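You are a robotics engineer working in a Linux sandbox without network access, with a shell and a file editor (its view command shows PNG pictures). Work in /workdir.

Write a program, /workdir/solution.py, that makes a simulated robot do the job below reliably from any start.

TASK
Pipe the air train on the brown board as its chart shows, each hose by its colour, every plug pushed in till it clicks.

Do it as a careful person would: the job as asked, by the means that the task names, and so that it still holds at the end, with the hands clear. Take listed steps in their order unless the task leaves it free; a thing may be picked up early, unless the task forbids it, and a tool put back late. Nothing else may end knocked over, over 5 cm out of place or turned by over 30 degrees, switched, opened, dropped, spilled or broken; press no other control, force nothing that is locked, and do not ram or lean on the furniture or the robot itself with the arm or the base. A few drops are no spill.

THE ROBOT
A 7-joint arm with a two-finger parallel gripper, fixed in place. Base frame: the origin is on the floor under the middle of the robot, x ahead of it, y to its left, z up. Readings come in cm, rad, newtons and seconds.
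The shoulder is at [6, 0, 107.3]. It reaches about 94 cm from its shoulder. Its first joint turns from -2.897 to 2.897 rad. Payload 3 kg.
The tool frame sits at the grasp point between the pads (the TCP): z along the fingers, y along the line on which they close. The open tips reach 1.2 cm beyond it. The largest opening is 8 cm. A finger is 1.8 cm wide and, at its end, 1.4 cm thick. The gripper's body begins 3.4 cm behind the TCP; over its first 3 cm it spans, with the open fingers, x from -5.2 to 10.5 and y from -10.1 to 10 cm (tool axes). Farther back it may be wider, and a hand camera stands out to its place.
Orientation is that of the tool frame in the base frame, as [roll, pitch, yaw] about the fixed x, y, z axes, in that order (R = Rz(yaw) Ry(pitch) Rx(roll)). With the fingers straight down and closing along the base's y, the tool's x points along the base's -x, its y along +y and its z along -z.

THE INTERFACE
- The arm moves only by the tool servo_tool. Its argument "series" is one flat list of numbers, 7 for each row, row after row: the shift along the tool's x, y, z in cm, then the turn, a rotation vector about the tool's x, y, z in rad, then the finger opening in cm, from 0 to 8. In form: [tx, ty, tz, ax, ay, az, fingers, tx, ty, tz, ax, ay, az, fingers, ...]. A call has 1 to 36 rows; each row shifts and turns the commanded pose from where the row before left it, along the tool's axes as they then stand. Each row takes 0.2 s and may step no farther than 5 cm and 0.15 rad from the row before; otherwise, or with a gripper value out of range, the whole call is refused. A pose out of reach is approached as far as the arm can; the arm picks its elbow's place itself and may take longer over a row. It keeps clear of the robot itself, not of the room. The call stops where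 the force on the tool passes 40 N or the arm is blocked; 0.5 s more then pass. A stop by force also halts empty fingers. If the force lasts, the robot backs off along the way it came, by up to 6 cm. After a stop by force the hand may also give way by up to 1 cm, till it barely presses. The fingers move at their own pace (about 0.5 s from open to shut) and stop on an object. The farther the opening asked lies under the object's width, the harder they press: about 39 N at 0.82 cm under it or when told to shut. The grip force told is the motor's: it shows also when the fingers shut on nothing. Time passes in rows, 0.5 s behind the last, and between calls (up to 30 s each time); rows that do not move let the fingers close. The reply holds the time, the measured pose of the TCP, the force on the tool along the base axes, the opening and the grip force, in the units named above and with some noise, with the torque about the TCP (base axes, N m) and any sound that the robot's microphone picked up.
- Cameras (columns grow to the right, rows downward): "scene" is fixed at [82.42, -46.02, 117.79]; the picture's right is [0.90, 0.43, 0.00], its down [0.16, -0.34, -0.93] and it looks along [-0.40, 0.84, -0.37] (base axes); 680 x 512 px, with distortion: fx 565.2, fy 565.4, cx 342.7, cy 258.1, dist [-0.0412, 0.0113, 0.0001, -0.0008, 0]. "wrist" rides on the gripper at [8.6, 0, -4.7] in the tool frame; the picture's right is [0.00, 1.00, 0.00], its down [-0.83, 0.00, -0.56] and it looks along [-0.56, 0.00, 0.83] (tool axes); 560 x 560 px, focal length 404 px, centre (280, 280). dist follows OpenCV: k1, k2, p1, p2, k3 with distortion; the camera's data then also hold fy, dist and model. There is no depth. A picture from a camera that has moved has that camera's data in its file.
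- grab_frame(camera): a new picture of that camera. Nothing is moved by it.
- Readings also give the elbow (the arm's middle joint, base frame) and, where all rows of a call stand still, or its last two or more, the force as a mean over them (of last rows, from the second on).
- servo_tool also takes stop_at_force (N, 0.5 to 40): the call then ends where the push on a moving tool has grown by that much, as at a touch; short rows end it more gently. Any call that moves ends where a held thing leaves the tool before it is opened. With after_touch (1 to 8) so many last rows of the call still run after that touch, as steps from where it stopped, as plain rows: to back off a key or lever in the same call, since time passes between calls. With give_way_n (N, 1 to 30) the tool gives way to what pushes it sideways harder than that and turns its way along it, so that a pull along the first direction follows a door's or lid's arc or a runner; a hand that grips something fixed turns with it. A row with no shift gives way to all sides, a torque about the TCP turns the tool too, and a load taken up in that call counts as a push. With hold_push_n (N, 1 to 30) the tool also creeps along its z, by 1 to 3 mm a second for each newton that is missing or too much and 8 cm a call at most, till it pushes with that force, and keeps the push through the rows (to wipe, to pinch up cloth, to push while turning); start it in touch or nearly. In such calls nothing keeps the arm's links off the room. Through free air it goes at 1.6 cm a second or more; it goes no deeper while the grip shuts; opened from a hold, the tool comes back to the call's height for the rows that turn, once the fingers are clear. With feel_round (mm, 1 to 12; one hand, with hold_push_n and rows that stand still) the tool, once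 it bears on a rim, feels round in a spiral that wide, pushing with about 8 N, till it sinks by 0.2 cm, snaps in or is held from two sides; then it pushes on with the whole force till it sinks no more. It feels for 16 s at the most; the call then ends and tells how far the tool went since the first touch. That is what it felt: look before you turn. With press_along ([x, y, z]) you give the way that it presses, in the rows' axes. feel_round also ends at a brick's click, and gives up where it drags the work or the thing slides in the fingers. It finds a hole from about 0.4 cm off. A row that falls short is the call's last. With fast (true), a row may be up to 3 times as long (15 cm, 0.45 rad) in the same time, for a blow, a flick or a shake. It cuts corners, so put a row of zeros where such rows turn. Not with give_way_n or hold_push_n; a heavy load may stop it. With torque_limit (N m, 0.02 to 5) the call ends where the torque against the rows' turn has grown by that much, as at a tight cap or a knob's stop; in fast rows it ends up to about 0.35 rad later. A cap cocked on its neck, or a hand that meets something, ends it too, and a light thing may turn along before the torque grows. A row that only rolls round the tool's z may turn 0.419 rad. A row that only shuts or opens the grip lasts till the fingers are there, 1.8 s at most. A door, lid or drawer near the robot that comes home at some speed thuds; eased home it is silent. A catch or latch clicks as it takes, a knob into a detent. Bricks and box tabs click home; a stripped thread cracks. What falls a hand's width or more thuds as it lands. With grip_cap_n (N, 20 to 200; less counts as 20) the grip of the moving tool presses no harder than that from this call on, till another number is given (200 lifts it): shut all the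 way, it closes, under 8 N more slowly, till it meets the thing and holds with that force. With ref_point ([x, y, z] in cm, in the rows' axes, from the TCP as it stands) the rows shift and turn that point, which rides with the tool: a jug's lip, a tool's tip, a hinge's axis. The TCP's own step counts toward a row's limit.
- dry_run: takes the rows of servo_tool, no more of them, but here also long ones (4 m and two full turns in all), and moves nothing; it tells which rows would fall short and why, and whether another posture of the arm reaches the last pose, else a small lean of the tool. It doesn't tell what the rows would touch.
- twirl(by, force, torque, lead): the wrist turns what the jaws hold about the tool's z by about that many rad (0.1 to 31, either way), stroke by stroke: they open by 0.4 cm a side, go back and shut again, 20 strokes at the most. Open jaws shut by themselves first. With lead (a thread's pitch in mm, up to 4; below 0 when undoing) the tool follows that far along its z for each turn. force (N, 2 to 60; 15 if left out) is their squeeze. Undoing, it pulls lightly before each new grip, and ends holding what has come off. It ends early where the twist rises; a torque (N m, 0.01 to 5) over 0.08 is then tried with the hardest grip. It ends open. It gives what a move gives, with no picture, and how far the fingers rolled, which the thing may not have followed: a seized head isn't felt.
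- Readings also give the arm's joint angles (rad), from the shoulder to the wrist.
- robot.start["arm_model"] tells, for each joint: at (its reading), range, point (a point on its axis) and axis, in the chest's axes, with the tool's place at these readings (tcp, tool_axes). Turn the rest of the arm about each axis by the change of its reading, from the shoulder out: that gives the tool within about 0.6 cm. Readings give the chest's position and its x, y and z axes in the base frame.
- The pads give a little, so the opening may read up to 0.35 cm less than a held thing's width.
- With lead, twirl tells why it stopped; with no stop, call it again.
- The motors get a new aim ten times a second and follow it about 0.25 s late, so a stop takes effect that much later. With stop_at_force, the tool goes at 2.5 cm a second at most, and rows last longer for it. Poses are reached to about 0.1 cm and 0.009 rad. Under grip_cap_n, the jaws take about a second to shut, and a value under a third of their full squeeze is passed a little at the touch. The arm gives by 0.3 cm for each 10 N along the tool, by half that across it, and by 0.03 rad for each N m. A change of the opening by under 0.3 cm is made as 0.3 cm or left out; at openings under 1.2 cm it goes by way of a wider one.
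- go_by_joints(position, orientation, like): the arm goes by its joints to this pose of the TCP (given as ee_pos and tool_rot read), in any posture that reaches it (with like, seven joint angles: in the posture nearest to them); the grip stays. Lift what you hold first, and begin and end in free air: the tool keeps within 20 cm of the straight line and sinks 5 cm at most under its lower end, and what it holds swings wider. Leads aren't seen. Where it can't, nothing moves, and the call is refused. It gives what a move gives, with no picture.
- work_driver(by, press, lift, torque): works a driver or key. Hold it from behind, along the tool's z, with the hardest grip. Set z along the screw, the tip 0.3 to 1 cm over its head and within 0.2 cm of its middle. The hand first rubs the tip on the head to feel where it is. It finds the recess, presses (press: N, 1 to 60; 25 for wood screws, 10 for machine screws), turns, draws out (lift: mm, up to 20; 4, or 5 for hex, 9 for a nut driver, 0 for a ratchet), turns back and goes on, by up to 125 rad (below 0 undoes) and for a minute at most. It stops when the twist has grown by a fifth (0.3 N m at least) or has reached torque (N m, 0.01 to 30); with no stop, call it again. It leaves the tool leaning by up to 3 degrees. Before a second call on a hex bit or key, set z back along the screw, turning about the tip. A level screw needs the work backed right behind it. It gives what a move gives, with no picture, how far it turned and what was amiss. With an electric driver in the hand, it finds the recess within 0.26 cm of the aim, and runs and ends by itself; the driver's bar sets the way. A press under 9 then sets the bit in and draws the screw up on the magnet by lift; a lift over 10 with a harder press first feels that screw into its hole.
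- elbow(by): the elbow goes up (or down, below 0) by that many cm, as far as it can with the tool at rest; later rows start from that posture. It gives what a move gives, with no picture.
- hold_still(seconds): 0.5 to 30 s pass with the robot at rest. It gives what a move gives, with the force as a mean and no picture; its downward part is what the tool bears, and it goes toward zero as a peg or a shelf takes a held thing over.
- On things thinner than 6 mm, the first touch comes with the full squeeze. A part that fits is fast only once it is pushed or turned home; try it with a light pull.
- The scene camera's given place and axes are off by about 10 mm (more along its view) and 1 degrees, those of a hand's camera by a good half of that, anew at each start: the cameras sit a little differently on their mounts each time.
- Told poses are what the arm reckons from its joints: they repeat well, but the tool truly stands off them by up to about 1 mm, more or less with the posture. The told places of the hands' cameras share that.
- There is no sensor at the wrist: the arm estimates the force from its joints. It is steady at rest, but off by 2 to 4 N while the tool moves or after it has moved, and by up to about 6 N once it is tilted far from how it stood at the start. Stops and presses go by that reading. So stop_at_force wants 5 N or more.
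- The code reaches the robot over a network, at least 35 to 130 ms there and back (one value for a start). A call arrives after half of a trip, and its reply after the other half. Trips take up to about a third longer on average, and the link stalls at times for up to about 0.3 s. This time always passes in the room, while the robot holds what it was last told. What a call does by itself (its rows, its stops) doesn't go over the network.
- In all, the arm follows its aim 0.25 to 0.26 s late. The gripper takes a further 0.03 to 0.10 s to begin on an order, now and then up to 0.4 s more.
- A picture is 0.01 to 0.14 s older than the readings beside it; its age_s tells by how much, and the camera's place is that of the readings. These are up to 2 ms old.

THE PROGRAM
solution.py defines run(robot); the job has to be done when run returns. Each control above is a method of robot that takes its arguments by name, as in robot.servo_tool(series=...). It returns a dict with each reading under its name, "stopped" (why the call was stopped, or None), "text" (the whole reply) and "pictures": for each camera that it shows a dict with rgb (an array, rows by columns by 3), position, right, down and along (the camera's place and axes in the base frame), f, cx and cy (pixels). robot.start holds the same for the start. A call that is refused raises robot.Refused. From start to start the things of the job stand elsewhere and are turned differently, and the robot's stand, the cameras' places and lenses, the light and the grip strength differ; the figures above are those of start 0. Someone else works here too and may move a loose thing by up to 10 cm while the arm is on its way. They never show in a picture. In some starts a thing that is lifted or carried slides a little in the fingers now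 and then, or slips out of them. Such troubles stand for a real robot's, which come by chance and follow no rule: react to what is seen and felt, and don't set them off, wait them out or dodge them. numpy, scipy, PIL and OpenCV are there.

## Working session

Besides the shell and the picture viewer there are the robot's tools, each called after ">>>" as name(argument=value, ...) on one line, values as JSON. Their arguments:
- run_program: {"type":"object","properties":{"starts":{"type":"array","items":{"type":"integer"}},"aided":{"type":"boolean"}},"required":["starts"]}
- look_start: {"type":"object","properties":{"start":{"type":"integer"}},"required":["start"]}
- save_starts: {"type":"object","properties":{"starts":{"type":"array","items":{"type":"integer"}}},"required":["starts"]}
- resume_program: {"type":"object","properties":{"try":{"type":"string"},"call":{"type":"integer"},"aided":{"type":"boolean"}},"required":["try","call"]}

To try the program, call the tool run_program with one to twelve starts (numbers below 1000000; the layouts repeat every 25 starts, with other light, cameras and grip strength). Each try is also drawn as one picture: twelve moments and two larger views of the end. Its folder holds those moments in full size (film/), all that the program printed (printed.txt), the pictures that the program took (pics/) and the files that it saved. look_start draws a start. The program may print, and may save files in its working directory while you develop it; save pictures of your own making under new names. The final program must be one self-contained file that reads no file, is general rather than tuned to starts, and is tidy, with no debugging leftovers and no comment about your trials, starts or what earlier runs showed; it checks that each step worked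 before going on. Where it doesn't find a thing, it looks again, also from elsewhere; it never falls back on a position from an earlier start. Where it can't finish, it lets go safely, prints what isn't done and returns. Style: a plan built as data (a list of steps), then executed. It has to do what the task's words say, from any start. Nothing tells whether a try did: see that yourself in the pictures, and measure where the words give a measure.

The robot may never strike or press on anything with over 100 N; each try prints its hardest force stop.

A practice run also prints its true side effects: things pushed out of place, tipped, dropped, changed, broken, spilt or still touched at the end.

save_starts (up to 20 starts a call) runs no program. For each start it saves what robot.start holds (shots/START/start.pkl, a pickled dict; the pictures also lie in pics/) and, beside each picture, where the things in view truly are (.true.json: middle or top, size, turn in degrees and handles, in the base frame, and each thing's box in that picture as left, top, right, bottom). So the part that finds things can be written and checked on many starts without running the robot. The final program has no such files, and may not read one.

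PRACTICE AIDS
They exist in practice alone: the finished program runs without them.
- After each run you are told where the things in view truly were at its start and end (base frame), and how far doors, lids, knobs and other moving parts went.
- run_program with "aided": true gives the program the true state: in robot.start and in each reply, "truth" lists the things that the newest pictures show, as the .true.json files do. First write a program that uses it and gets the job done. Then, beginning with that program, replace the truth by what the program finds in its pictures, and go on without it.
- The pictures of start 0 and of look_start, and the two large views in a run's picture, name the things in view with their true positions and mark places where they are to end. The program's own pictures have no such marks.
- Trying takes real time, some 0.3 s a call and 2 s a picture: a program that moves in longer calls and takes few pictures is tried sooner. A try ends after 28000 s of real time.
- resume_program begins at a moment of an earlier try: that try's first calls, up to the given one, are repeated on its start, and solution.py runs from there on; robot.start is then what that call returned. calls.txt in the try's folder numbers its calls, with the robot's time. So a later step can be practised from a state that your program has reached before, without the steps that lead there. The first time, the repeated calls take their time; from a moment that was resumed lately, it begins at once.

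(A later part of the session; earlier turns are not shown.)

View /workdir/tmp/m.png

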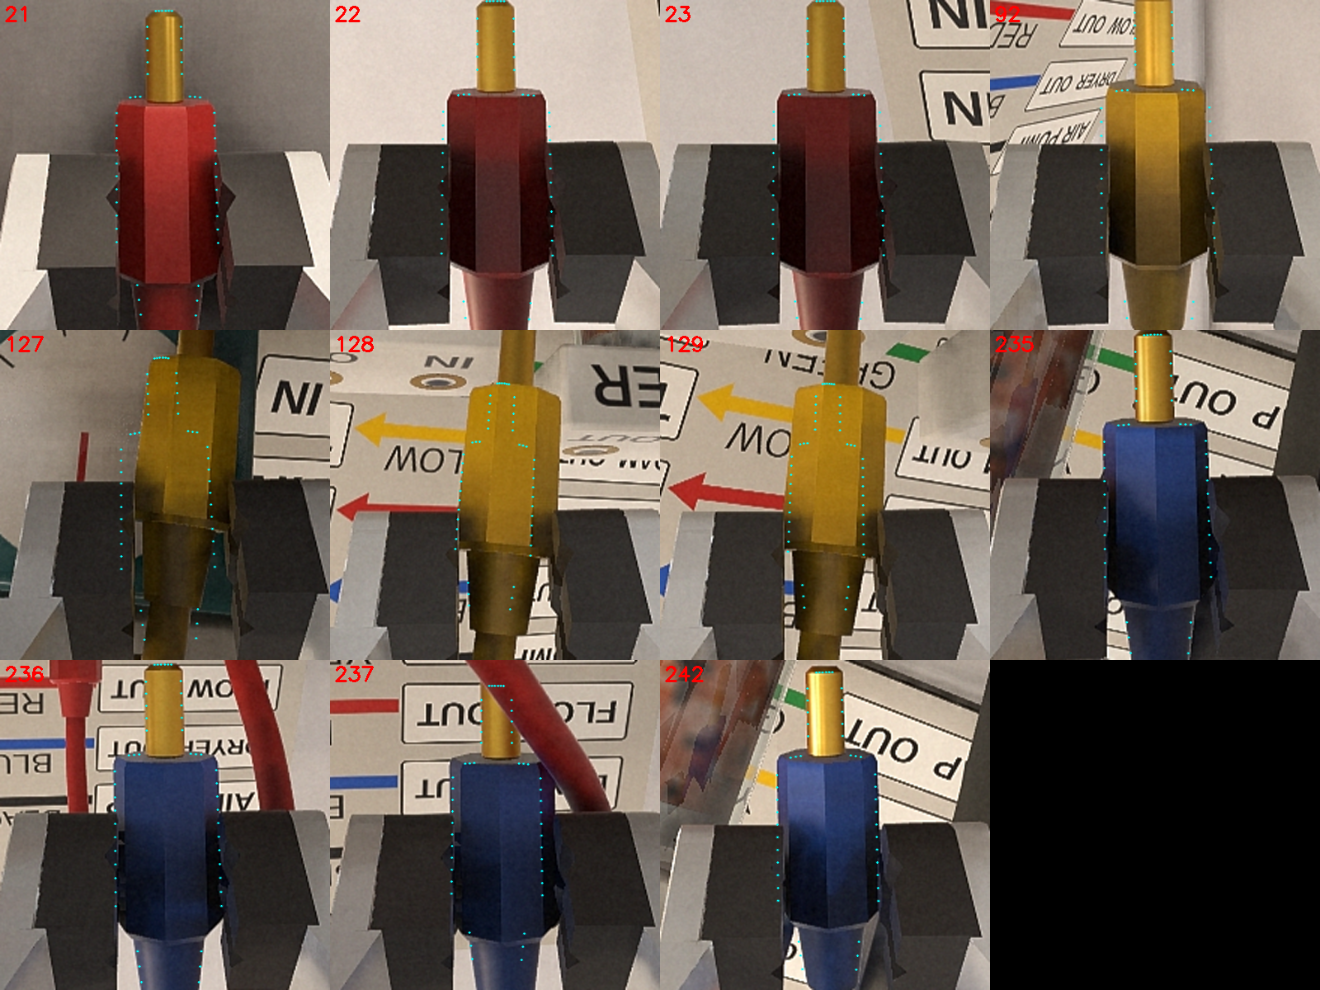

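```bash
cd /workdir; ls; wc -l dev/src/*; cat dev/src/a_base.py dev/src/b_kin.py dev/src/c_world.py
```

```text
__pycache__
dev
pics
runs
shots
solution.py
start0
tmp
   75 dev/src/a_base.py
  113 dev/src/b_kin.py
   88 dev/src/c_world.py
  190 dev/src/d_view.py
  266 dev/src/e_plugs.py
  188 dev/src/f_arm.py
  116 dev/src/g_grasp.py
  176 dev/src/h_job.py
  215 dev/src/i_choose.py
  261 dev/src/j_work.py
 1688 total
"""Pipes the air train on the brown board: five hoses, each plug pushed in till it clicks.

Lengths are in cm, angles in rad. The board's frame has its origin on the table under FLOW IN:
s runs along the row of sockets to the right, d away from the robot, z up.
"""
import heapq
from collections import namedtuple
from contextlib import suppress
from functools import cached_property, lru_cache
from itertools import combinations, islice, permutations, product

import cv2
import numpy as np
from scipy.linalg import solveh_banded
from scipy.ndimage import map_coordinates
from scipy.optimize import least_squares
from scipy.sparse.csgraph import connected_components
from scipy.spatial import cKDTree
from scipy.spatial.transform import Rotation as Rot

UP = np.array([0.0, 0.0, 1.0])
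TABLE = 74.0
CAMERA_AT = np.array([8.6, 0.0, -4.7])
CAMERA_TILT = np.radians(34.2)

Pose = namedtuple("Pose", "p R")


class Trouble(Exception):
    """A step did not work; its text says what was seen or felt."""


class NoWay(Trouble):
    """The arm can't get to a pose; it has come to no harm."""


def unit(v):
    v = np.asarray(v, float)
    return v / (np.linalg.norm(v, axis=-1, keepdims=True) + 1e-12)


def turn(rotvec):
    return Rot.from_rotvec(rotvec).as_matrix()


def frame(z, x):
    """Axes with the given z, and x as near to the given one as can be."""
    z = unit(z)
    x = unit(x - z * np.dot(x, z))
    return np.column_stack([x, np.cross(z, x), z])


def inverse(pose):
    return Pose(-pose.R.T @ pose.p, pose.R.T)


def compose(a, b):
    return Pose(a.p + a.R @ b.p, a.R @ b.R)


def raised(pose, height):
    return Pose(pose.p + height * UP, pose.R)


def between(a, b, shift, angle):
    """Poses from behind a up to b, in even steps no longer than shift and angle."""
    w = Rot.from_matrix(a.R.T @ b.R).as_rotvec()
    n = max(1, int(np.ceil(max(np.linalg.norm(b.p - a.p) / shift, np.linalg.norm(w) / angle))))
    return [Pose(a.p + (b.p - a.p) * k / n, a.R @ turn(w * k / n)) for k in range(1, n + 1)]


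def look_pose(target, direction, distance, top):
    """Tool pose whose camera looks at target along direction, the picture's top toward top."""
    R = frame(direction, np.asarray(top, float)) @ turn([0, CAMERA_TILT, 0])
    return Pose(target - distance * unit(direction) - R @ CAMERA_AT, R)


# ---------------------------------------------------------------- the arm's kinematics

class Kinematics:
    """Postures and joint paths from the arm model that the robot tells."""

    def __init__(self, start, origin):
        model = start["arm_model"]
        chest = compose(inverse(origin), Pose(np.array(start["chest position"]), np.array(start["chest axes"]).T))
        self.rest = np.array(model["at"])
        self.low, self.high = np.array(model["range"]).T
        # Farther than this, the elbow would come to the mast behind the robot, or the hand to the forearm.
        self.high[0], self.low[1], self.low[5] = 2.45, -0.75, -0.3
        self.points = np.array(model["point"]) @ chest.R.T + chest.p
        self.axes = unit(model["axis"]) @ chest.R.T
        self.tcp = chest.R @ np.array(model["tcp"]) + chest.p
        self.tool = Rot.from_matrix(chest.R @ np.array(model["tool_axes"]).T).as_matrix()
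        self.skew = np.array([np.cross(np.eye(3), a) for a in self.axes])
        self.shoulder, self.chest = self.points[0], chest

    def forward(self, Q):
        """For each posture: the tool's place and axes, and each joint's point and axis."""
        d = (np.atleast_2d(Q) - self.rest)[..., None, None]
        E = np.eye(3) + np.sin(d) * self.skew + (1 - np.cos(d)) * (self.skew @ self.skew)
        R, t = np.eye(3)[None], np.zeros(3)
        P, A = np.empty((2, len(E), 7, 3))
        for i in range(7):
            P[:, i], A[:, i] = R @ self.points[i] + t, R @ self.axes[i]
            R = R @ E[:, i]
            t = P[:, i] - R @ self.points[i]
        return R @ self.tcp + t, R @ self.tool, P, A

    def margin(self, Q):
        return np.minimum(Q - self.low, self.high - Q).min(-1)

    def may_reach(self, pose, spare=0.0):
        """A quick test of whether the wrist's middle can come within the stretched arm's length."""
        flange = pose.p - 20.7 * pose.R[:, 2] - self.shoulder
        along = flange @ pose.R[:, 2]
        return np.hypot(along, np.sqrt(flange @ flange - along ** 2) - 8.8) < 71.0 - spare

    def fold(self, P, A):
        """How far the forearm keeps from the upper arm, and how that changes with the joints."""
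        forearm, upper_arm = P[:, 5] + 3.8 * A[:, 5] - 15.7 * A[:, 4], P[:, 1] + 2.6 * A[:, 1] + 18.5 * A[:, 2]
        slope = (np.cross(A, forearm[:, None] - P) * unit(forearm - upper_arm)[:, None]).sum(2)
        return np.linalg.norm(forearm - upper_arm, axis=1) - 18.5, slope * [0, 0, 1, 1, 1, 0, 0]

    def _miss(self, Q, p, R):
        """How far the tool is off the poses (cm, rad) and the arm folded too tightly; and the slopes of these."""
        p1, R1, P, A = self.forward(Q)
        room, slope = self.fold(P, A)
        error = np.c_[p1 - p, Rot.from_matrix(R1 @ np.swapaxes(R, -1, -2)).as_rotvec(), np.minimum(room - 1, 0)]
        slopes = np.concatenate([np.cross(A, p1[:, None] - P), A, (slope * (room < 1)[:, None])[..., None]], 2)
        return error, slopes.transpose(0, 2, 1)

    def _strain(self, Q):
        """How far each joint stands in the zone near its stops, signed."""
        return np.maximum(Q - self.high + 0.45, 0) + np.minimum(Q - self.low - 0.45, 0)

    def postures(self, pose):
        """Different postures that reach the pose, the freest first."""
        bearing = np.arctan2(*((pose.p - self.shoulder) @ self.chest.R)[1::-1])
        seeds = [[bearing - side, 0.3 + 0.5 * side ** 2, side, 2.2, wrist, 0.9, roll]
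                 for side in (0, 0.6, -0.6, 1.2, -1.2) for wrist in (0, -2, 2) for roll in (-2.6, -0.8, 1.2)]
        Q = np.clip(seeds, self.low + 0.1, self.high - 0.1)
        weight = np.array([1, 1, 1, 30, 30, 30, 1.0])
        for k in range(45):
            error, J = self._miss(Q, pose.p, pose.R)
            error, J, strain = error * weight, J * weight[:, None], self._strain(Q)
            ease = (4.0 if k < 38 else 0.0) * (strain != 0)
            H = J.transpose(0, 2, 1) @ J + np.eye(7) * (ease + 1.0)[:, None]
            step = -np.linalg.solve(H, (np.einsum("nij,ni->nj", J, error) + ease * strain)[..., None])[..., 0]
            step /= np.maximum(1, np.abs(step).max(1, keepdims=True) / 0.4)
            Q = np.clip(Q + step, self.low + 0.06, self.high - 0.06)
        Q = Q[np.linalg.norm(self._miss(Q, pose.p, pose.R)[0] * weight, axis=1) < 0.1]
        found = []
        for q in Q[np.argsort((self._strain(Q) ** 2).sum(1))]:
            if all(np.abs(q - other).max() > 0.45 for other in found):
                found.append(q)
        return found

    def follow(self, poses, first, last, steady):
        """A smooth joint path between two postures that keeps to the poses as well as it can.

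        Unless steady, the tool may turn freely on the way. Returns the path and its cost.
        """
        n = len(poses)
        p, R = np.array([x.p for x in poses]), np.array([x.R for x in poses])
        Q = first + (last - first) * np.linspace(1 / n, 1, n)[:, None]
        weight = np.tile(np.repeat([1.0, 10.0, 4.0] if steady else [0.7, 1.0, 4.0], [3, 3, 1]), (n, 1))
        weight[-1, :6] = np.repeat([20, 200], 3)
        ease, smooth, tie = 6.0, 12.0, 100.0
        for _ in range(30):
            error, J = self._miss(Q, p, R)
            error, J, strain = error * weight, J * weight[..., None], self._strain(Q)
            steps = np.diff(np.vstack([first, Q]), axis=0)
            slope = np.einsum("nij,ni->nj", J, error) + ease * strain + smooth * steps
            slope[:-1] -= smooth * steps[1:]
            slope[-1] += tie * (Q[-1] - last)
            stuck = ((Q <= self.low + 0.06) & (slope > 0)) | ((Q >= self.high - 0.06) & (slope < 0))
            H = J.transpose(0, 2, 1) @ J + np.eye(7) * (ease * (strain != 0) + 2 * smooth + 1e6 * stuck)[:, None]
            H[-1] += np.eye(7) * (tie - smooth)
            band = np.zeros((8, 7 * n))
            for k in range(7):
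                band[k].reshape(n, 7)[:, :7 - k] = np.diagonal(H, -k, 1, 2)
            band[7, :-7] = -smooth
            step = -solveh_banded(band[:7 * n], slope.ravel(), lower=True).reshape(n, 7)
            Q = np.clip(Q + step / max(1, np.abs(step).max() / 0.3), self.low + 0.06, self.high - 0.06)
        error = self._miss(Q, p, R)[0] * weight
        steps = np.diff(np.vstack([first, Q]), axis=0)
        strain = (self._strain(Q) ** 2).sum(1)
        return Q, (error ** 2).sum() + ease * (strain.sum() + 24 * strain[-1]) + smooth * (steps ** 2).sum()


# ---------------------------------------------------------------- the workplace, in the board's frame

# Socket faces: place along the row, and height over the table.
SOCKETS = {name: np.array([s, 0.0, z]) for name, s, z in [
    ("FLOW IN", 0.0, 9.6), ("FLOW OUT", 3.8, 9.6), ("DRYER IN", 8.6, 11.1), ("DRYER OUT", 12.4, 11.1),
    ("TRAP IN", 17.2, 9.1), ("TRAP OUT", 21.0, 9.1), ("FOAM IN", 25.8, 11.1), ("FOAM OUT", 29.6, 11.1),
    ("METER IN", 36.3, 9.1)]}
PUMP_OUTLET = np.array([-9.0, -1.5, 6.5])

# Boxes as s, d and z ranges.
HEADS = [(s - 3.6, s + 3.6, -3.2, 1.65, z - 2.2, z)
         for s, z in [(1.9, 9.6), (10.5, 11.1), (19.1, 9.1), (27.7, 11.1), (36.3, 9.1)]]
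OPAQUE = HEADS + [(32.9, 39.7, -3.2, 1.65, 0, 7), (-10.4, -3.5, -3.9, 2.9, 0, 6), (0.0, 3.8, -2.3, 1.5, 0, 7.4)]
COLUMNS = [box for s in (10.5, 19.1, 27.7)
           for box in [(s - 1.8, s + 1.8, -2.6, 1.2, 0, 9), (s - 2.8, s + 2.8, -3.6, 2.2, 0, 1.9)]]
BOARD = (-11.5, 41.0, -5.5, 4.5, 0, 1.2)
CHART_STAND = (-18.0, 46.0, 7.0, 35.0, 0, 27.0)
TABLE_TOP = (-42.0, 76.0, -20.5, 30.0, -5.0, 0.0)
WALL = (-99.0, -44.0, -150.0, 99.0, -74.0, 150.0)
SOLIDS = np.array(OPAQUE + COLUMNS + [BOARD, CHART_STAND, WALL, (-99, 150, -20.5, 99, -20, 0)], float)

# A plug along its axis, from the tip: brass pin, eight-sided body, conical sleeve.
PIN_END, BODY_END, SLEEVE_END = 1.4, 3.75, 4.8
PIN_RADIUS, BODY_RADIUS, HOSE_RADIUS = 0.275, 0.775, 0.32
# A hose's length, and its bending stiffness over a plug's weight.
HOSE_LENGTH, HOSE_STIFFNESS = 37, 85.0
# With one plug upright, the hose stands as an arch, and its other plug hangs about this far aside and lower.
HANG_ASIDE, HANG_LOWER = 5.8, 6.5


class Plug(namedtuple("Plug", "tip axis")):
    """A plug's tip, and the way that it points."""

    def at(self, back):
        return self.tip - np.multiply.outer(back, self.axis)

    def moved(self, pose):
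        return Plug(pose.p + pose.R @ self.tip, pose.R @ self.axis)


def heading(yaw):
    """The level direction that is turned left by yaw from straight away from the robot."""
    return np.array([-np.sin(yaw), np.cos(yaw), 0.0])


def gap(points, boxes):
    """Distance of each point from the nearest box; below zero inside one."""
    boxes = np.reshape(boxes, (-1, 3, 2))
    out = np.abs(points[..., None, :] - boxes.mean(2)) - np.ptp(boxes, axis=2) / 2
    return (np.linalg.norm(np.maximum(out, 0), axis=-1) + np.minimum(out.max(-1), 0)).min(-1)


def lattice(box, step):
    """Points that fill a box, no farther apart than step."""
    sides = [np.linspace(a, b, int(np.ceil((b - a) / step)) + 1) for a, b in np.reshape(box, (3, 2))]
    return np.stack(np.meshgrid(*sides, indexing="ij"), -1).reshape(-1, 3)


def arch(a, b):
    """Points along a hose that stands on two upright plugs."""
    rise, t = (HOSE_LENGTH - 0.6 * np.linalg.norm(b - a)) / 1.55 * UP, np.linspace(0, 1, 30)[:, None]
    return (1 - t) ** 3 * a + 3 * t * (1 - t) * ((1 - t) * a + t * b + rise) + t ** 3 * b


def shell(box, step):
    points = lattice(box, step)
    return points[gap(points, box) > -1e-6]


def finger_boxes(opening):
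    """The two fingers in the tool's axes."""
    return [(-0.9, 0.9, *sorted([side * opening / 2, side * (opening / 2 + thick)]), z0, z1)
            for side in (-1, 1) for thick, z0, z1 in [(1.4, -0.6, 1.2), (2.0, -1.5, -0.6), (2.55, -3.4, -1.5)]]


# The gripper's body, and the camera on its stalk.
PALM_BOXES = [(-2.0, 2.0, -10.1, 10.1, -7.0, -3.4), (-3.1, 3.1, -10.1, 10.1, -10.0, -7.0),
              (-5.2, -2.7, -1.6, 1.6, -8.3, -4.6), (3.0, 7.2, -1.0, 1.0, -9.5, -7.5),
              (7.2, 9.8, -1.5, 1.5, -7.8, -4.9), (9.8, 10.5, -1.5, 1.5, -7.5, -6.0)]
WRIST_BOX = (-5.0, 5.0, -5.0, 5.0, -25.0, -10.0)
PALM = np.vstack([shell(box, 1.6) for box in PALM_BOXES])


@lru_cache
def finger_points(opening):
    return np.vstack([shell(box, 0.9) for box in finger_boxes(opening)])
```

```bash
cd /workdir; cat dev/src/d_view.py dev/src/e_plugs.py
```

```text
# ---------------------------------------------------------------- pictures

# Hue and its leeway in degrees, least saturation, and the mix of R, G, B that is zero on grey.
PAINTS = {"red": (1, 9, 0.36, (1, -0.5, -0.5)), "yellow": (43, 10, 0.45, (0.5, 0.5, -1)),
          "green": (131, 20, 0.30, (-0.5, 1, -0.5)), "blue": (224, 10, 0.42, (-0.5, -0.5, 1)),
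          "brass": (33, 9, 0.75, (0.5, 0.5, -1))}


def ramp(x, at, width):
    return np.clip((x - at) / width + 0.5, 0, 1)


def sample(image, uv):
    return map_coordinates(image, [uv[..., 1], uv[..., 0]], order=1, mode="nearest")


def white_of(rgb):
    """The colour that grey things have in this picture."""
    pixels = rgb[::4, ::4].reshape(-1, 3).astype(float)
    top = pixels.max(1)
    grey = pixels[(np.ptp(pixels, axis=1) < 0.25 * top) & (top > 60) & (top < 240)]
    return np.median(grey / grey.mean(1, keepdims=True), 0) * np.median(grey)


def told_pose(picture):
    axes = np.column_stack([picture[k] for k in ("right", "down", "along")])
    return Pose(np.array(picture["position"], float), Rot.from_matrix(axes).as_matrix())


class View:
    """A picture of the hand camera, with the camera's true pose and the tool's."""

    def __init__(self, picture, camera, tool, opening):
        self.rgb, self.camera, self.tool, self.opening = picture["rgb"], camera, tool, opening
        self.focal, self.centre = picture["f"], np.array([picture["cx"], picture["cy"]]) - 0.5
        self._paint, self._chroma, self._thickness, self._foreign = {}, {}, {}, {}

    def project(self, points):
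        """Pixels and depths."""
        local = (points - self.camera.p) @ self.camera.R
        depth = np.maximum(local[..., 2], 0.01)
        return self.centre + self.focal * local[..., :2] / depth[..., None], depth

    def rays(self, uv):
        return np.concatenate([(uv - self.centre) / self.focal, np.ones_like(uv[..., :1])], -1) @ self.camera.R.T

    @cached_property
    def balanced(self):
        return cv2.GaussianBlur(self.rgb.astype(np.float32), (0, 0), 0.7) / white_of(self.rgb).astype(np.float32)

    @cached_property
    def hsv(self):
        return cv2.split(cv2.cvtColor(self.balanced, cv2.COLOR_RGB2HSV))

    @cached_property
    def horizon(self):
        """For every fourth pixel, the depth at which a finger or a unit blocks the sight."""
        rows, columns = self.rgb.shape[:2]
        rays = self.rays(np.stack(np.meshgrid(np.arange(0, columns, 4), np.arange(0, rows, 4)), -1) + 1.5)
        nearest = np.full(rays.shape[:2], np.inf)
        for boxes, pose in [(OPAQUE, Pose(np.zeros(3), np.eye(3))), (finger_boxes(self.opening), self.tool)]:
            eye, slopes = (self.camera.p - pose.p) @ pose.R, 1 / (rays @ pose.R + 1e-9)
            for box in np.reshape(boxes, (-1, 3, 2)):
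                a, b = (box[:, 0] - eye) * slopes, (box[:, 1] - eye) * slopes
                enter, leave = np.minimum(a, b).max(-1), np.maximum(a, b).min(-1)
                nearest = np.where((enter < leave) & (enter > 0), np.minimum(nearest, enter), nearest)
        return nearest

    def sight(self, points):
        """Pixels and depths of the points, and whether each is in plain view."""
        uv, depth = self.project(points)
        inside = (uv > 1).all(-1) & (uv < np.array(self.rgb.shape[1::-1]) - 2).all(-1) & (depth > 2)
        cell = (uv * inside[..., None] / 4).astype(int)
        return uv, depth, inside & (depth < self.horizon[cell[..., 1], cell[..., 0]] + 0.5)

    def paint(self, colour):
        """How surely each pixel has that colour, from 0 to 1."""
        if colour not in self._paint:
            hue, saturation, value = self.hsv
            if colour == "black":
                self._paint[colour] = ramp(-value, -0.52, 0.16) * ramp(-saturation * value, -0.11, 0.06)
            else:
                middle, leeway, least, _ = PAINTS[colour]
                off = np.abs((hue - middle + 180) % 360 - 180)
                self._paint[colour] = ramp(-off, -leeway, 6) * ramp(saturation, least, 0.2) * ramp(value, 0.08, 0.06)
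            if colour == "brass":
                self._paint[colour] = np.maximum(self._paint[colour], self.paint("yellow"))
        return self._paint[colour]

    def chroma(self, colour):
        """A picture that steps down evenly across the outline of a thing of that colour."""
        if colour not in self._chroma:
            mix = PAINTS[colour][3] if colour in PAINTS else (-0.25, -0.25, -0.25)
            self._chroma[colour] = self.balanced @ np.array(mix, np.float32)
        return self._chroma[colour]

    def thickness(self, colour):
        """Each pixel's distance from the outline of that colour's patches; below zero outside them."""
        if colour not in self._thickness:
            mask = (self.paint(colour) > 0.4).astype(np.uint8)
            inside, outside = (cv2.distanceTransform(part, cv2.DIST_L2, 5) for part in (mask, 1 - mask))
            self._thickness[colour] = inside - np.minimum(outside, 999) + 1 - mask
        return self._thickness[colour]

    def foreign(self, colour):
        """How surely a hose of another colour covers each pixel."""
        if colour not in self._foreign:
            others = np.max([self.paint(other) for other in [*PAINTS, "black"] if other not in (colour, "brass")], axis=0)
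            self._foreign[colour] = cv2.dilate(others, np.ones((3, 3)))
        return self._foreign[colour]


# ---------------------------------------------------------------- finding the board

def find_rings(view):
    """Pixel centres of the sockets: brass rings round a dark hole, on a white face."""
    image = view.balanced
    warmth = (image[..., 0] - image[..., 2]) / (image[..., 0] + image[..., 2] + 0.14)
    mask = ((warmth > 0.16) & (image.mean(2) > 0.28)).astype(np.uint8)
    outlines, family = cv2.findContours(mask, cv2.RETR_CCOMP, cv2.CHAIN_APPROX_NONE)
    angles, radii = np.linspace(0, 2 * np.pi, 48, endpoint=False), np.linspace(0, 1.5, 61)
    blue, centres = np.ascontiguousarray(image[..., 2]), []
    for outline, (_, _, child, parent) in zip(outlines, family[0] if outlines else []):
        if parent >= 0 or child < 0 or not 20 < len(outline) < 300:
            continue
        centre, (a, b), slant = cv2.fitEllipse(outline)
        if min(a, b) < 0.3 * max(a, b) or abs(cv2.contourArea(outline) / (np.pi * a * b / 4) - 1) > 0.12:
            continue
        spokes = np.c_[a / 2 * np.cos(angles), b / 2 * np.sin(angles)] @ turn(UP * np.radians(slant))[:2, :2].T
        light = sample(blue, centre + spokes[:, None] * radii[:, None])
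        white, brass = np.median(light[:, 54:58]), np.median(light[:, 33:37])
        if np.median(light[:, :8]) > 0.6 * white or white < 1.4 * brass:
            continue
        half = (white + brass) / 2
        step = 35 + np.argmax(light[:, 35:] > half, axis=1)
        k = np.flatnonzero(step > 35)
        if len(k) >= 44:
            before, after = light[k, step[k] - 1], light[k, step[k]]
            rim = centre + spokes[k] * (radii[step[k] - 1] + 0.025 * (half - before) / (after - before))[:, None]
            centres.append(cv2.fitEllipse(rim.astype(np.float32))[0])
    return np.reshape(centres, (-1, 2))


def guess_board(view, shoulder):
    """The board's pose from one picture of most of its sockets, or None."""
    row, rings = np.array(list(SOCKETS.values())), find_rings(view)
    if len(rings) < 6:
        return None
    rays, eye = view.rays(rings), view.camera.p
    spots = eye[:2] + rays[:, None, :2] * ((TABLE + row[:, 2] - eye[2]) / rays[:, None, 2])[..., None]
    best, pose = 5.5, None
    for (i, j), (a, b) in product(permutations(range(len(rings)), 2), combinations(range(len(row)), 2)):
        along = (spots[j, b] - spots[i, a]) / (row[b, 0] - row[a, 0])
        scale, first = np.linalg.norm(along), spots[i, a] - along * row[a, 0]
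        if abs(scale - 1) > 0.07 or (first - shoulder[:2]) @ [-along[1], along[0]] < 0:
            continue
        misses = np.linalg.norm(spots - (first + row[:, :1] * along), axis=2).min(1)
        votes = np.exp(-(misses / 0.3) ** 2).sum()
        if votes > best:
            middle = row[:, 0].mean() * (along - unit(along))
            best, pose = votes, Pose(np.r_[first + middle, TABLE], frame(UP, np.r_[along, 0]))
    return pose


def match_rings(view, leeway):
    """The sockets that the view shows, and the pixel of each."""
    row, rings = np.array(list(SOCKETS.values())), find_rings(view)
    misses = np.linalg.norm(np.cross(row - view.camera.p, unit(view.rays(rings))[:, None]), axis=2)
    near = misses.min(1) < leeway
    return row[misses.argmin(1)[near]], rings[near]


def calibrate(views):
    """Corrections to the camera's mount and to the board's pose, from the sockets in several views."""
    seen = [(view, *match_rings(view, 1.8)) for view in views]

    def misses(x):
        out = [x[:3] / 0.6 * 0.3, x[3:6] / 0.012 * 0.3, x[8:9] / 0.5 * 0.3]
        for view, sockets, pixels in seen:
            camera = compose(view.camera, Pose(x[:3], turn(x[3:6])))
            local = (sockets @ turn(UP * x[9]).T + x[6:9] - camera.p) @ camera.R
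            out.append((view.centre + view.focal * local[:, :2] / local[:, 2:] - pixels).ravel())
        return np.concatenate(out)

    fit = least_squares(misses, np.zeros(10), loss="soft_l1", f_scale=0.5)
    if sum(len(pixels) for _, _, pixels in seen) < 25 or np.median(np.abs(fit.fun)) > 1.5:
        raise Trouble("the sockets in the pictures don't agree")
    return Pose(fit.x[:3], turn(fit.x[3:6])), Pose(fit.x[6:9], turn(UP * fit.x[9]))


# ---------------------------------------------------------------- finding plugs and hoses

def stencil(backs, sides):
    return np.array([(back, side) for back in backs for side in sides], float)


# Spots on and round a plug's picture (back from the tip, sideways), and what they should show.
LOOKS = [("brass", True, 0.2, stencil([0.2, 0.6, 1.0], [0])),
         ("either", False, 0.15, np.r_[stencil([0.3, 0.8], [-0.6, 0.6]), stencil([-0.55], [-0.2, 0.2])]),
         ("own", True, 0.35, stencil([1.7, 2.3, 2.9, 3.5], [-0.52, 0, 0.52])),
         ("own", False, 0.15, np.r_[stencil([1.9, 2.6, 3.3], [-1.1, 1.1]), stencil([4.35, 5.0], [-0.8, 0.8])]),
         ("own", True, 0.15, stencil([4.2, 4.8, 5.5, 6.2], [0]))]


def sphere(count):
    z = np.linspace(-1, 1, count + 2)[1:-1]
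    angle = np.arange(count) * np.pi * (3 - np.sqrt(5))
    return np.c_[np.sqrt(1 - z * z) * np.cos(angle), np.sqrt(1 - z * z) * np.sin(angle), z]


def likeness(views, colour, tips, axes):
    """How much each of these places looks like a plug of that colour, from 0 to 1."""
    tips, axes = np.atleast_2d(tips, axes)
    total = np.zeros(len(tips))
    for kind, present, weight, spots in LOOKS:
        agree, seen = np.full(len(tips), 0.05), np.full(len(tips), 0.1)
        for view in views:
            sideways = unit(np.cross(axes, tips - view.camera.p))
            uv, _, clear = view.sight(tips[:, None] - spots[:, :1] * axes[:, None] + spots[:, 1:] * sideways[:, None])
            wanted = {"brass": ["brass"], "own": [colour], "either": ["brass", colour]}[kind]
            shown = np.max([sample(view.paint(c), uv) for c in wanted], axis=0)
            agree += (clear * (shown if present else 1 - shown)).mean(1)
            seen += clear.mean(1)
        total += weight * np.log(0.05 + 0.95 * agree / seen)
    return np.exp(total)


def carve(views, colour, box, least, step=0.35):
    """Points of the box at which all views that see them show the colour, and how thick it is there."""
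    points = lattice(box, step)
    thick, seen = np.zeros((2, len(points)))
    for view in views:
        uv, depth, clear = view.sight(points)
        here = sample(view.thickness(colour), uv) * depth / view.focal
        keep = ~clear | (here > least)
        points, thick, seen = points[keep], (thick + clear * np.minimum(here, 0.8))[keep], (seen + clear)[keep]
    keep = (seen >= min(2, len(views))) & (gap(points, OPAQUE) > 0)
    return points[keep], (thick / np.maximum(seen, 1))[keep]


def peaks(points, values, apart, most):
    """The points of highest value that lie no closer together than apart."""
    points, out = points[np.argsort(-values)], []
    while len(points) and len(out) < most:
        out.append(points[0])
        points = points[np.linalg.norm(points - points[0], axis=1) > apart]
    return np.reshape(out, (-1, 3))


def outline(plug, view):
    """Points on the plug's outline in this view, their outward directions, and which are brass."""
    sideways = unit(np.cross(plug.axis, plug.at(2.4) - view.camera.p))
    nearer = np.cross(plug.axis, sideways)
    rows = []
    for side in (-1, 1):
        rows += [(back, side * PIN_RADIUS, 0, side, True) for back in np.linspace(0.25, 1.0, 5)]
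        rows += [(back, side * BODY_RADIUS, 0, side, False) for back in np.linspace(1.6, 3.5, 11)]
        rows += [(back, side * (0.505 - 0.125 * (back - BODY_END)), 0, side, False) for back in (4.1, 4.3, 4.5)]
        rows += [(0, side * w, 0.2, 0, True) for w in (0.03, 0.08, 0.13)]
        rows += [(PIN_END, side * w, 0.72, 0, False) for w in (0.42, 0.5, 0.58)]
    back, lateral, rim, side, brass = np.array(rows).T
    facing = np.sign((view.camera.p - plug.at(back)) @ plug.axis)
    bulge = -facing * np.sqrt(np.maximum(rim ** 2 - lateral ** 2, 0))
    points = plug.at(back) + lateral[:, None] * sideways + bulge[:, None] * nearer
    return points, side[:, None] * sideways + (side == 0)[:, None] * plug.axis, brass > 0


def edges_near(plug, view, colour, reach):
    """Where the picture's edges lie next to the plug's outline: pixels, normals and their weights."""
    points, outward, brass = outline(plug, view)
    uv, depth, clear = view.sight(points)
    normals = unit(view.project(points + 0.1 * outward)[0] - uv)
    span = max(2.0, reach * view.focal / depth.mean())
    offsets = np.arange(-span - 1, span + 1.1, 0.5)
    lines = uv[:, None] + normals[:, None] * offsets[:, None]
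    level = np.where(brass[:, None], sample(view.chroma("brass"), lines), sample(view.chroma(colour), lines))
    inside = np.where(brass, sample(view.paint("brass"), uv - normals * min(span, 4)),
                      sample(view.paint(colour), uv - normals * min(span, 4)))
    fall = level[:, :-2] - level[:, 2:]
    k, line = 1 + fall[:, 1:-1].argmax(1), np.arange(len(uv))
    before, top, after = fall[line, k - 1], fall[line, k], fall[line, k + 1]
    shift = offsets[k + 1] + 0.25 * np.clip((before - after) / np.minimum(before - 2 * top + after, -1e-6), -1, 1)
    weight = clear * (top >= np.maximum(before, after)) * ramp(top, 0.035, 0.05) * (0.4 + 0.6 * inside)
    return uv + normals * shift[:, None], normals, weight


def fit_plug(views, colour, plug, prior=lambda plug: []):
    """The plug moved till its outline lies on the edges in the views, and the share of it that does."""
    for reach in (0.3, 0.2, 0.1, 0.05):
        edges = [edges_near(plug, view, colour, reach) for view in views]
        start, across = plug, frame(plug.axis, np.roll(plug.axis, 1) * [1, -1, 1] + 0.01)[:, :2]

        def shifted(x):
            axis = unit(start.axis + across @ x[3:])
            return Plug(start.at(2.4) + x[:3] + 2.4 * axis, axis)

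        def misses(x):
            moved = shifted(x)
            return np.concatenate([weight * ((view.project(outline(moved, view)[0])[0] - uv) * normals).sum(1)
                                   for view, (uv, normals, weight) in zip(views, edges)] + [prior(moved), x * 1.5])

        fit = least_squares(misses, np.zeros(5), loss="cauchy", f_scale=0.5 + 3 * reach, max_nfev=8)
        plug = shifted(fit.x)
    weights = np.concatenate([weight for _, _, weight in edges])
    return plug, np.mean((weights > 0.25) & (np.abs(fit.fun[:len(weights)]) < weights))


def best_near(views, colour, plug, spread):
    """The most plug-like place round the given one, by a random search that narrows."""
    random = np.random.default_rng(0)
    middle, axis = plug.at(2.4), plug.axis
    for scale in spread * 0.65 ** np.arange(5):
        axes = np.vstack([axis, unit(axis + random.normal(0, 0.4 * scale, (120, 3)))])
        middles = np.vstack([middle, middle + random.normal(0, scale, (120, 3))])
        top = np.argsort(-likeness(views, colour, middles + 2.4 * axes, axes))[:6]
        middle, axis = middles[top].mean(0), unit(axes[top].mean(0))
    return Plug(middle + 2.4 * axis, axis)


def find_plugs(views, colour, box):
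    """The loose plugs of that colour whose bodies lie in the box, the clearest first."""
    points, thick = carve(views, colour, box, 0.3)
    for view in views:
        uv, depth, clear = view.sight(points)
        to_brass = cv2.distanceTransform((view.paint("brass") < 0.5).astype(np.uint8), cv2.DIST_L2, 3)
        thick = thick - 0.2 * (clear & (sample(to_brass, uv) * depth / view.focal > 2.2))
    axes = np.repeat(sphere(150), 3, axis=0)
    guesses = []
    for middle in peaks(points, thick, 0.9, 40):
        tips = middle + np.tile([2.0, 2.6, 3.2], 150)[:, None] * axes
        score = likeness(views, colour, tips, axes)
        guesses.append((score.max(), Plug(tips[score.argmax()], axes[score.argmax()])))
    found = []
    for score, plug in sorted(guesses, key=lambda g: -g[0])[:10]:
        if score > 0.4 and all(np.linalg.norm(plug.at(2.6) - other.at(2.6)) > 1.1 for _, other in found):
            plug = fit_plug(views, colour, best_near(views, colour, plug, 0.4))[0]
            found.append((likeness(views, colour, *plug)[0], plug))
    plugs = []
    for score, plug in sorted(found, key=lambda f: -f[0]):
        if score > 0.68 and all(np.linalg.norm(plug.at(2.6) - other.at(2.6)) > 1.35 for other in plugs):
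            plugs.append(plug)
    return plugs


def misfit(views, colour, points):
    """How badly each point fits the middle line of a hose of that colour, from 0 to 1."""
    total, seen = np.full(points.shape[:-1], 0.14), np.full(points.shape[:-1], 0.3)
    for view in views:
        uv, depth, clear = view.sight(points)
        thick = (sample(view.thickness(colour), uv) - 0.5) * depth / view.focal
        off = np.maximum(np.maximum(HOSE_RADIUS - thick, thick - 0.9), 0)
        weight = clear * (1 - 0.8 * sample(view.foreign(colour), uv))
        total += weight * off ** 2 / (off ** 2 + 0.3 ** 2)
        seen += weight
    return total / seen


BENDS = np.array([(size * np.cos(angle), size * np.sin(angle))
                  for size, count in [(0, 1), (0.1, 6), (0.22, 10), (0.38, 14), (0.58, 18)]
                  for angle in np.linspace(0, 2 * np.pi, count, endpoint=False)])


def trace(views, colour, start, direction):
    """The hose's middle line from start on, a point for each cm, by a search that keeps its best tries."""
    lines = start + lattice((-0.15, 0.15) * 3, 0.15)[:, None]
    ways, costs = np.tile(direction, (len(lines), 1)), np.zeros(len(lines))
    least, best = 0.0, start[None]
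    while lines.shape[1] <= HOSE_LENGTH and costs.min() < least + 4:
        across = unit(np.cross(ways, [0.01, 0.02, 1.0]))
        onward = unit(ways[:, None] + BENDS @ np.stack([across, np.cross(ways, across)], 1))
        points = lines[:, -1:] + onward
        sunk = np.maximum(0.25 - gap(points, OPAQUE + [BOARD, TABLE_TOP]), 0)
        total = costs[:, None] + misfit(views, colour, points) + misfit(views, colour, points - onward / 2) - 0.9
        total += 0.9 * (BENDS ** 2).sum(1) + 3 * sunk + 0.03 * np.clip(points[..., 2], 0, 1.2)
        i, j = np.unravel_index(np.argsort(total, axis=None)[:1500], total.shape)
        unlike = np.sort(np.unique(np.round(np.c_[points[i, j], onward[i, j]] / 0.2), axis=0, return_index=True)[1])
        i, j = i[unlike[:120]], j[unlike[:120]]
        lines, ways, costs = np.concatenate([lines[i], points[i, j][:, None]], 1), onward[i, j], total[i, j]
        if costs[0] < least:
            least, best = costs[0], lines[0]
    return best


class End(namedtuple("End", "plug line")):
    """A loose plug (None where it doesn't show), and the hose's middle line from there on."""

    @property
    def balls(self):
        """Points along plug and hose, each with its radius."""
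        rows = [(*point, HOSE_RADIUS) for point in self.line]
        for back, radius in [(0.3, 0.3), (1.9, 0.75), (2.6, 0.75), (3.3, 0.75), (4.2, 0.45)] if self.plug else []:
            rows.append((*self.plug.at(back), radius))
        return np.array(rows)

    @property
    def hang(self):
        """If this lying plug were held upright, where the other one would hang: to the right, ahead and up.

        The hose tends to the shape in which it lies, and the other plug's weight bends it.
        """
        steps = np.vstack([-self.plug.axis, np.diff(self.line, axis=0)])
        bearings = np.unwrap(np.arctan2(steps[:, 1], steps[:, 0]))
        rest = leans = bearings[0] - bearings[1:]
        if len(rest) < HOSE_LENGTH - 2:
            return np.array([np.copysign(HANG_ASIDE, rest[:27][-1]), 0, -HANG_LOWER])
        lengths = np.r_[np.ones(len(rest) - 1), 2.4]
        for _ in range(100):
            moments = np.cumsum((lengths * np.sin(leans))[::-1])[::-1]
            leans = 0.7 * leans + 0.3 * (rest + np.cumsum(moments) / HOSE_STIFFNESS)
        hang = np.array([0.88 * lengths @ np.sin(leans), 0, lengths @ np.cos(leans) + 0.3])
        return np.clip(hang, (-8.5, 0, -12), (8.5, 0, -4))

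    def moved(self, pose):
        return End(self.plug and self.plug.moved(pose), pose.p + self.line @ pose.R.T)


def find_line(views, colour, box):
    """The longest stretch of a hose of that colour that shows in the box."""
    points, _ = carve(views, colour, box, 0.12, 0.4)
    points = points[gap(points, OPAQUE + COLUMNS + [BOARD, CHART_STAND]) > 1.5]
    if colour == "black":
        inland = (points[:, 0] > TABLE_TOP[0] + 3) & (points[:, 1] > TABLE_TOP[2] + 2)
        points = points[inland & (np.linalg.norm(points - PUMP_OUTLET, axis=1) < HOSE_LENGTH - 5)]
    ways, lines = sphere(200), [points[:0]]
    for seed in peaks(points, -misfit(views, colour, points), 5.0, 3):
        way = ways[misfit(views, colour, seed + np.multiply.outer([-2, -1, 1, 2], ways)).sum(0).argmin()]
        lines.append(np.vstack([trace(views, colour, seed, -way)[::-1], trace(views, colour, seed, way)[1:]]))
    return max(lines, key=lambda line: (misfit(views, colour, line) < 0.3).sum())


def find_ends(views, colour, box, solids, most):
    """The loose ends of that colour's hose in the box; failing that, a stretch of it without a plug."""
    ends = []
    for plug in find_plugs(views, colour, box):
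        if len(ends) == most or gap(plug.at(2.6), solids) < 0.2:
            continue
        if ends:
            apart = np.linalg.norm(ends[0].line - plug.at(SLEEVE_END), axis=1)
            if apart[-3:].min() > 2 if len(apart) > HOSE_LENGTH - 2 else apart.min() < 1:
                continue
        line = trace(views, colour, plug.at(SLEEVE_END), -plug.axis)
        ends += [End(plug, line)] if len(line) > 8 else []
    if not ends and len(line := find_line(views, colour, box)) > 12:
        ends.append(End(None, line))
    return ends


def hidden_by(views, colour, ends):
    """About how many cm of a hose the one of that colour covers in the views."""
    points, hidden, seen = ends[0].line, 0.0, 0.1
    for view in views:
        uv, _, clear = view.sight(points)
        hidden, seen = hidden + clear * sample(view.paint(colour), uv), seen + clear
    return (hidden / seen).sum()
```

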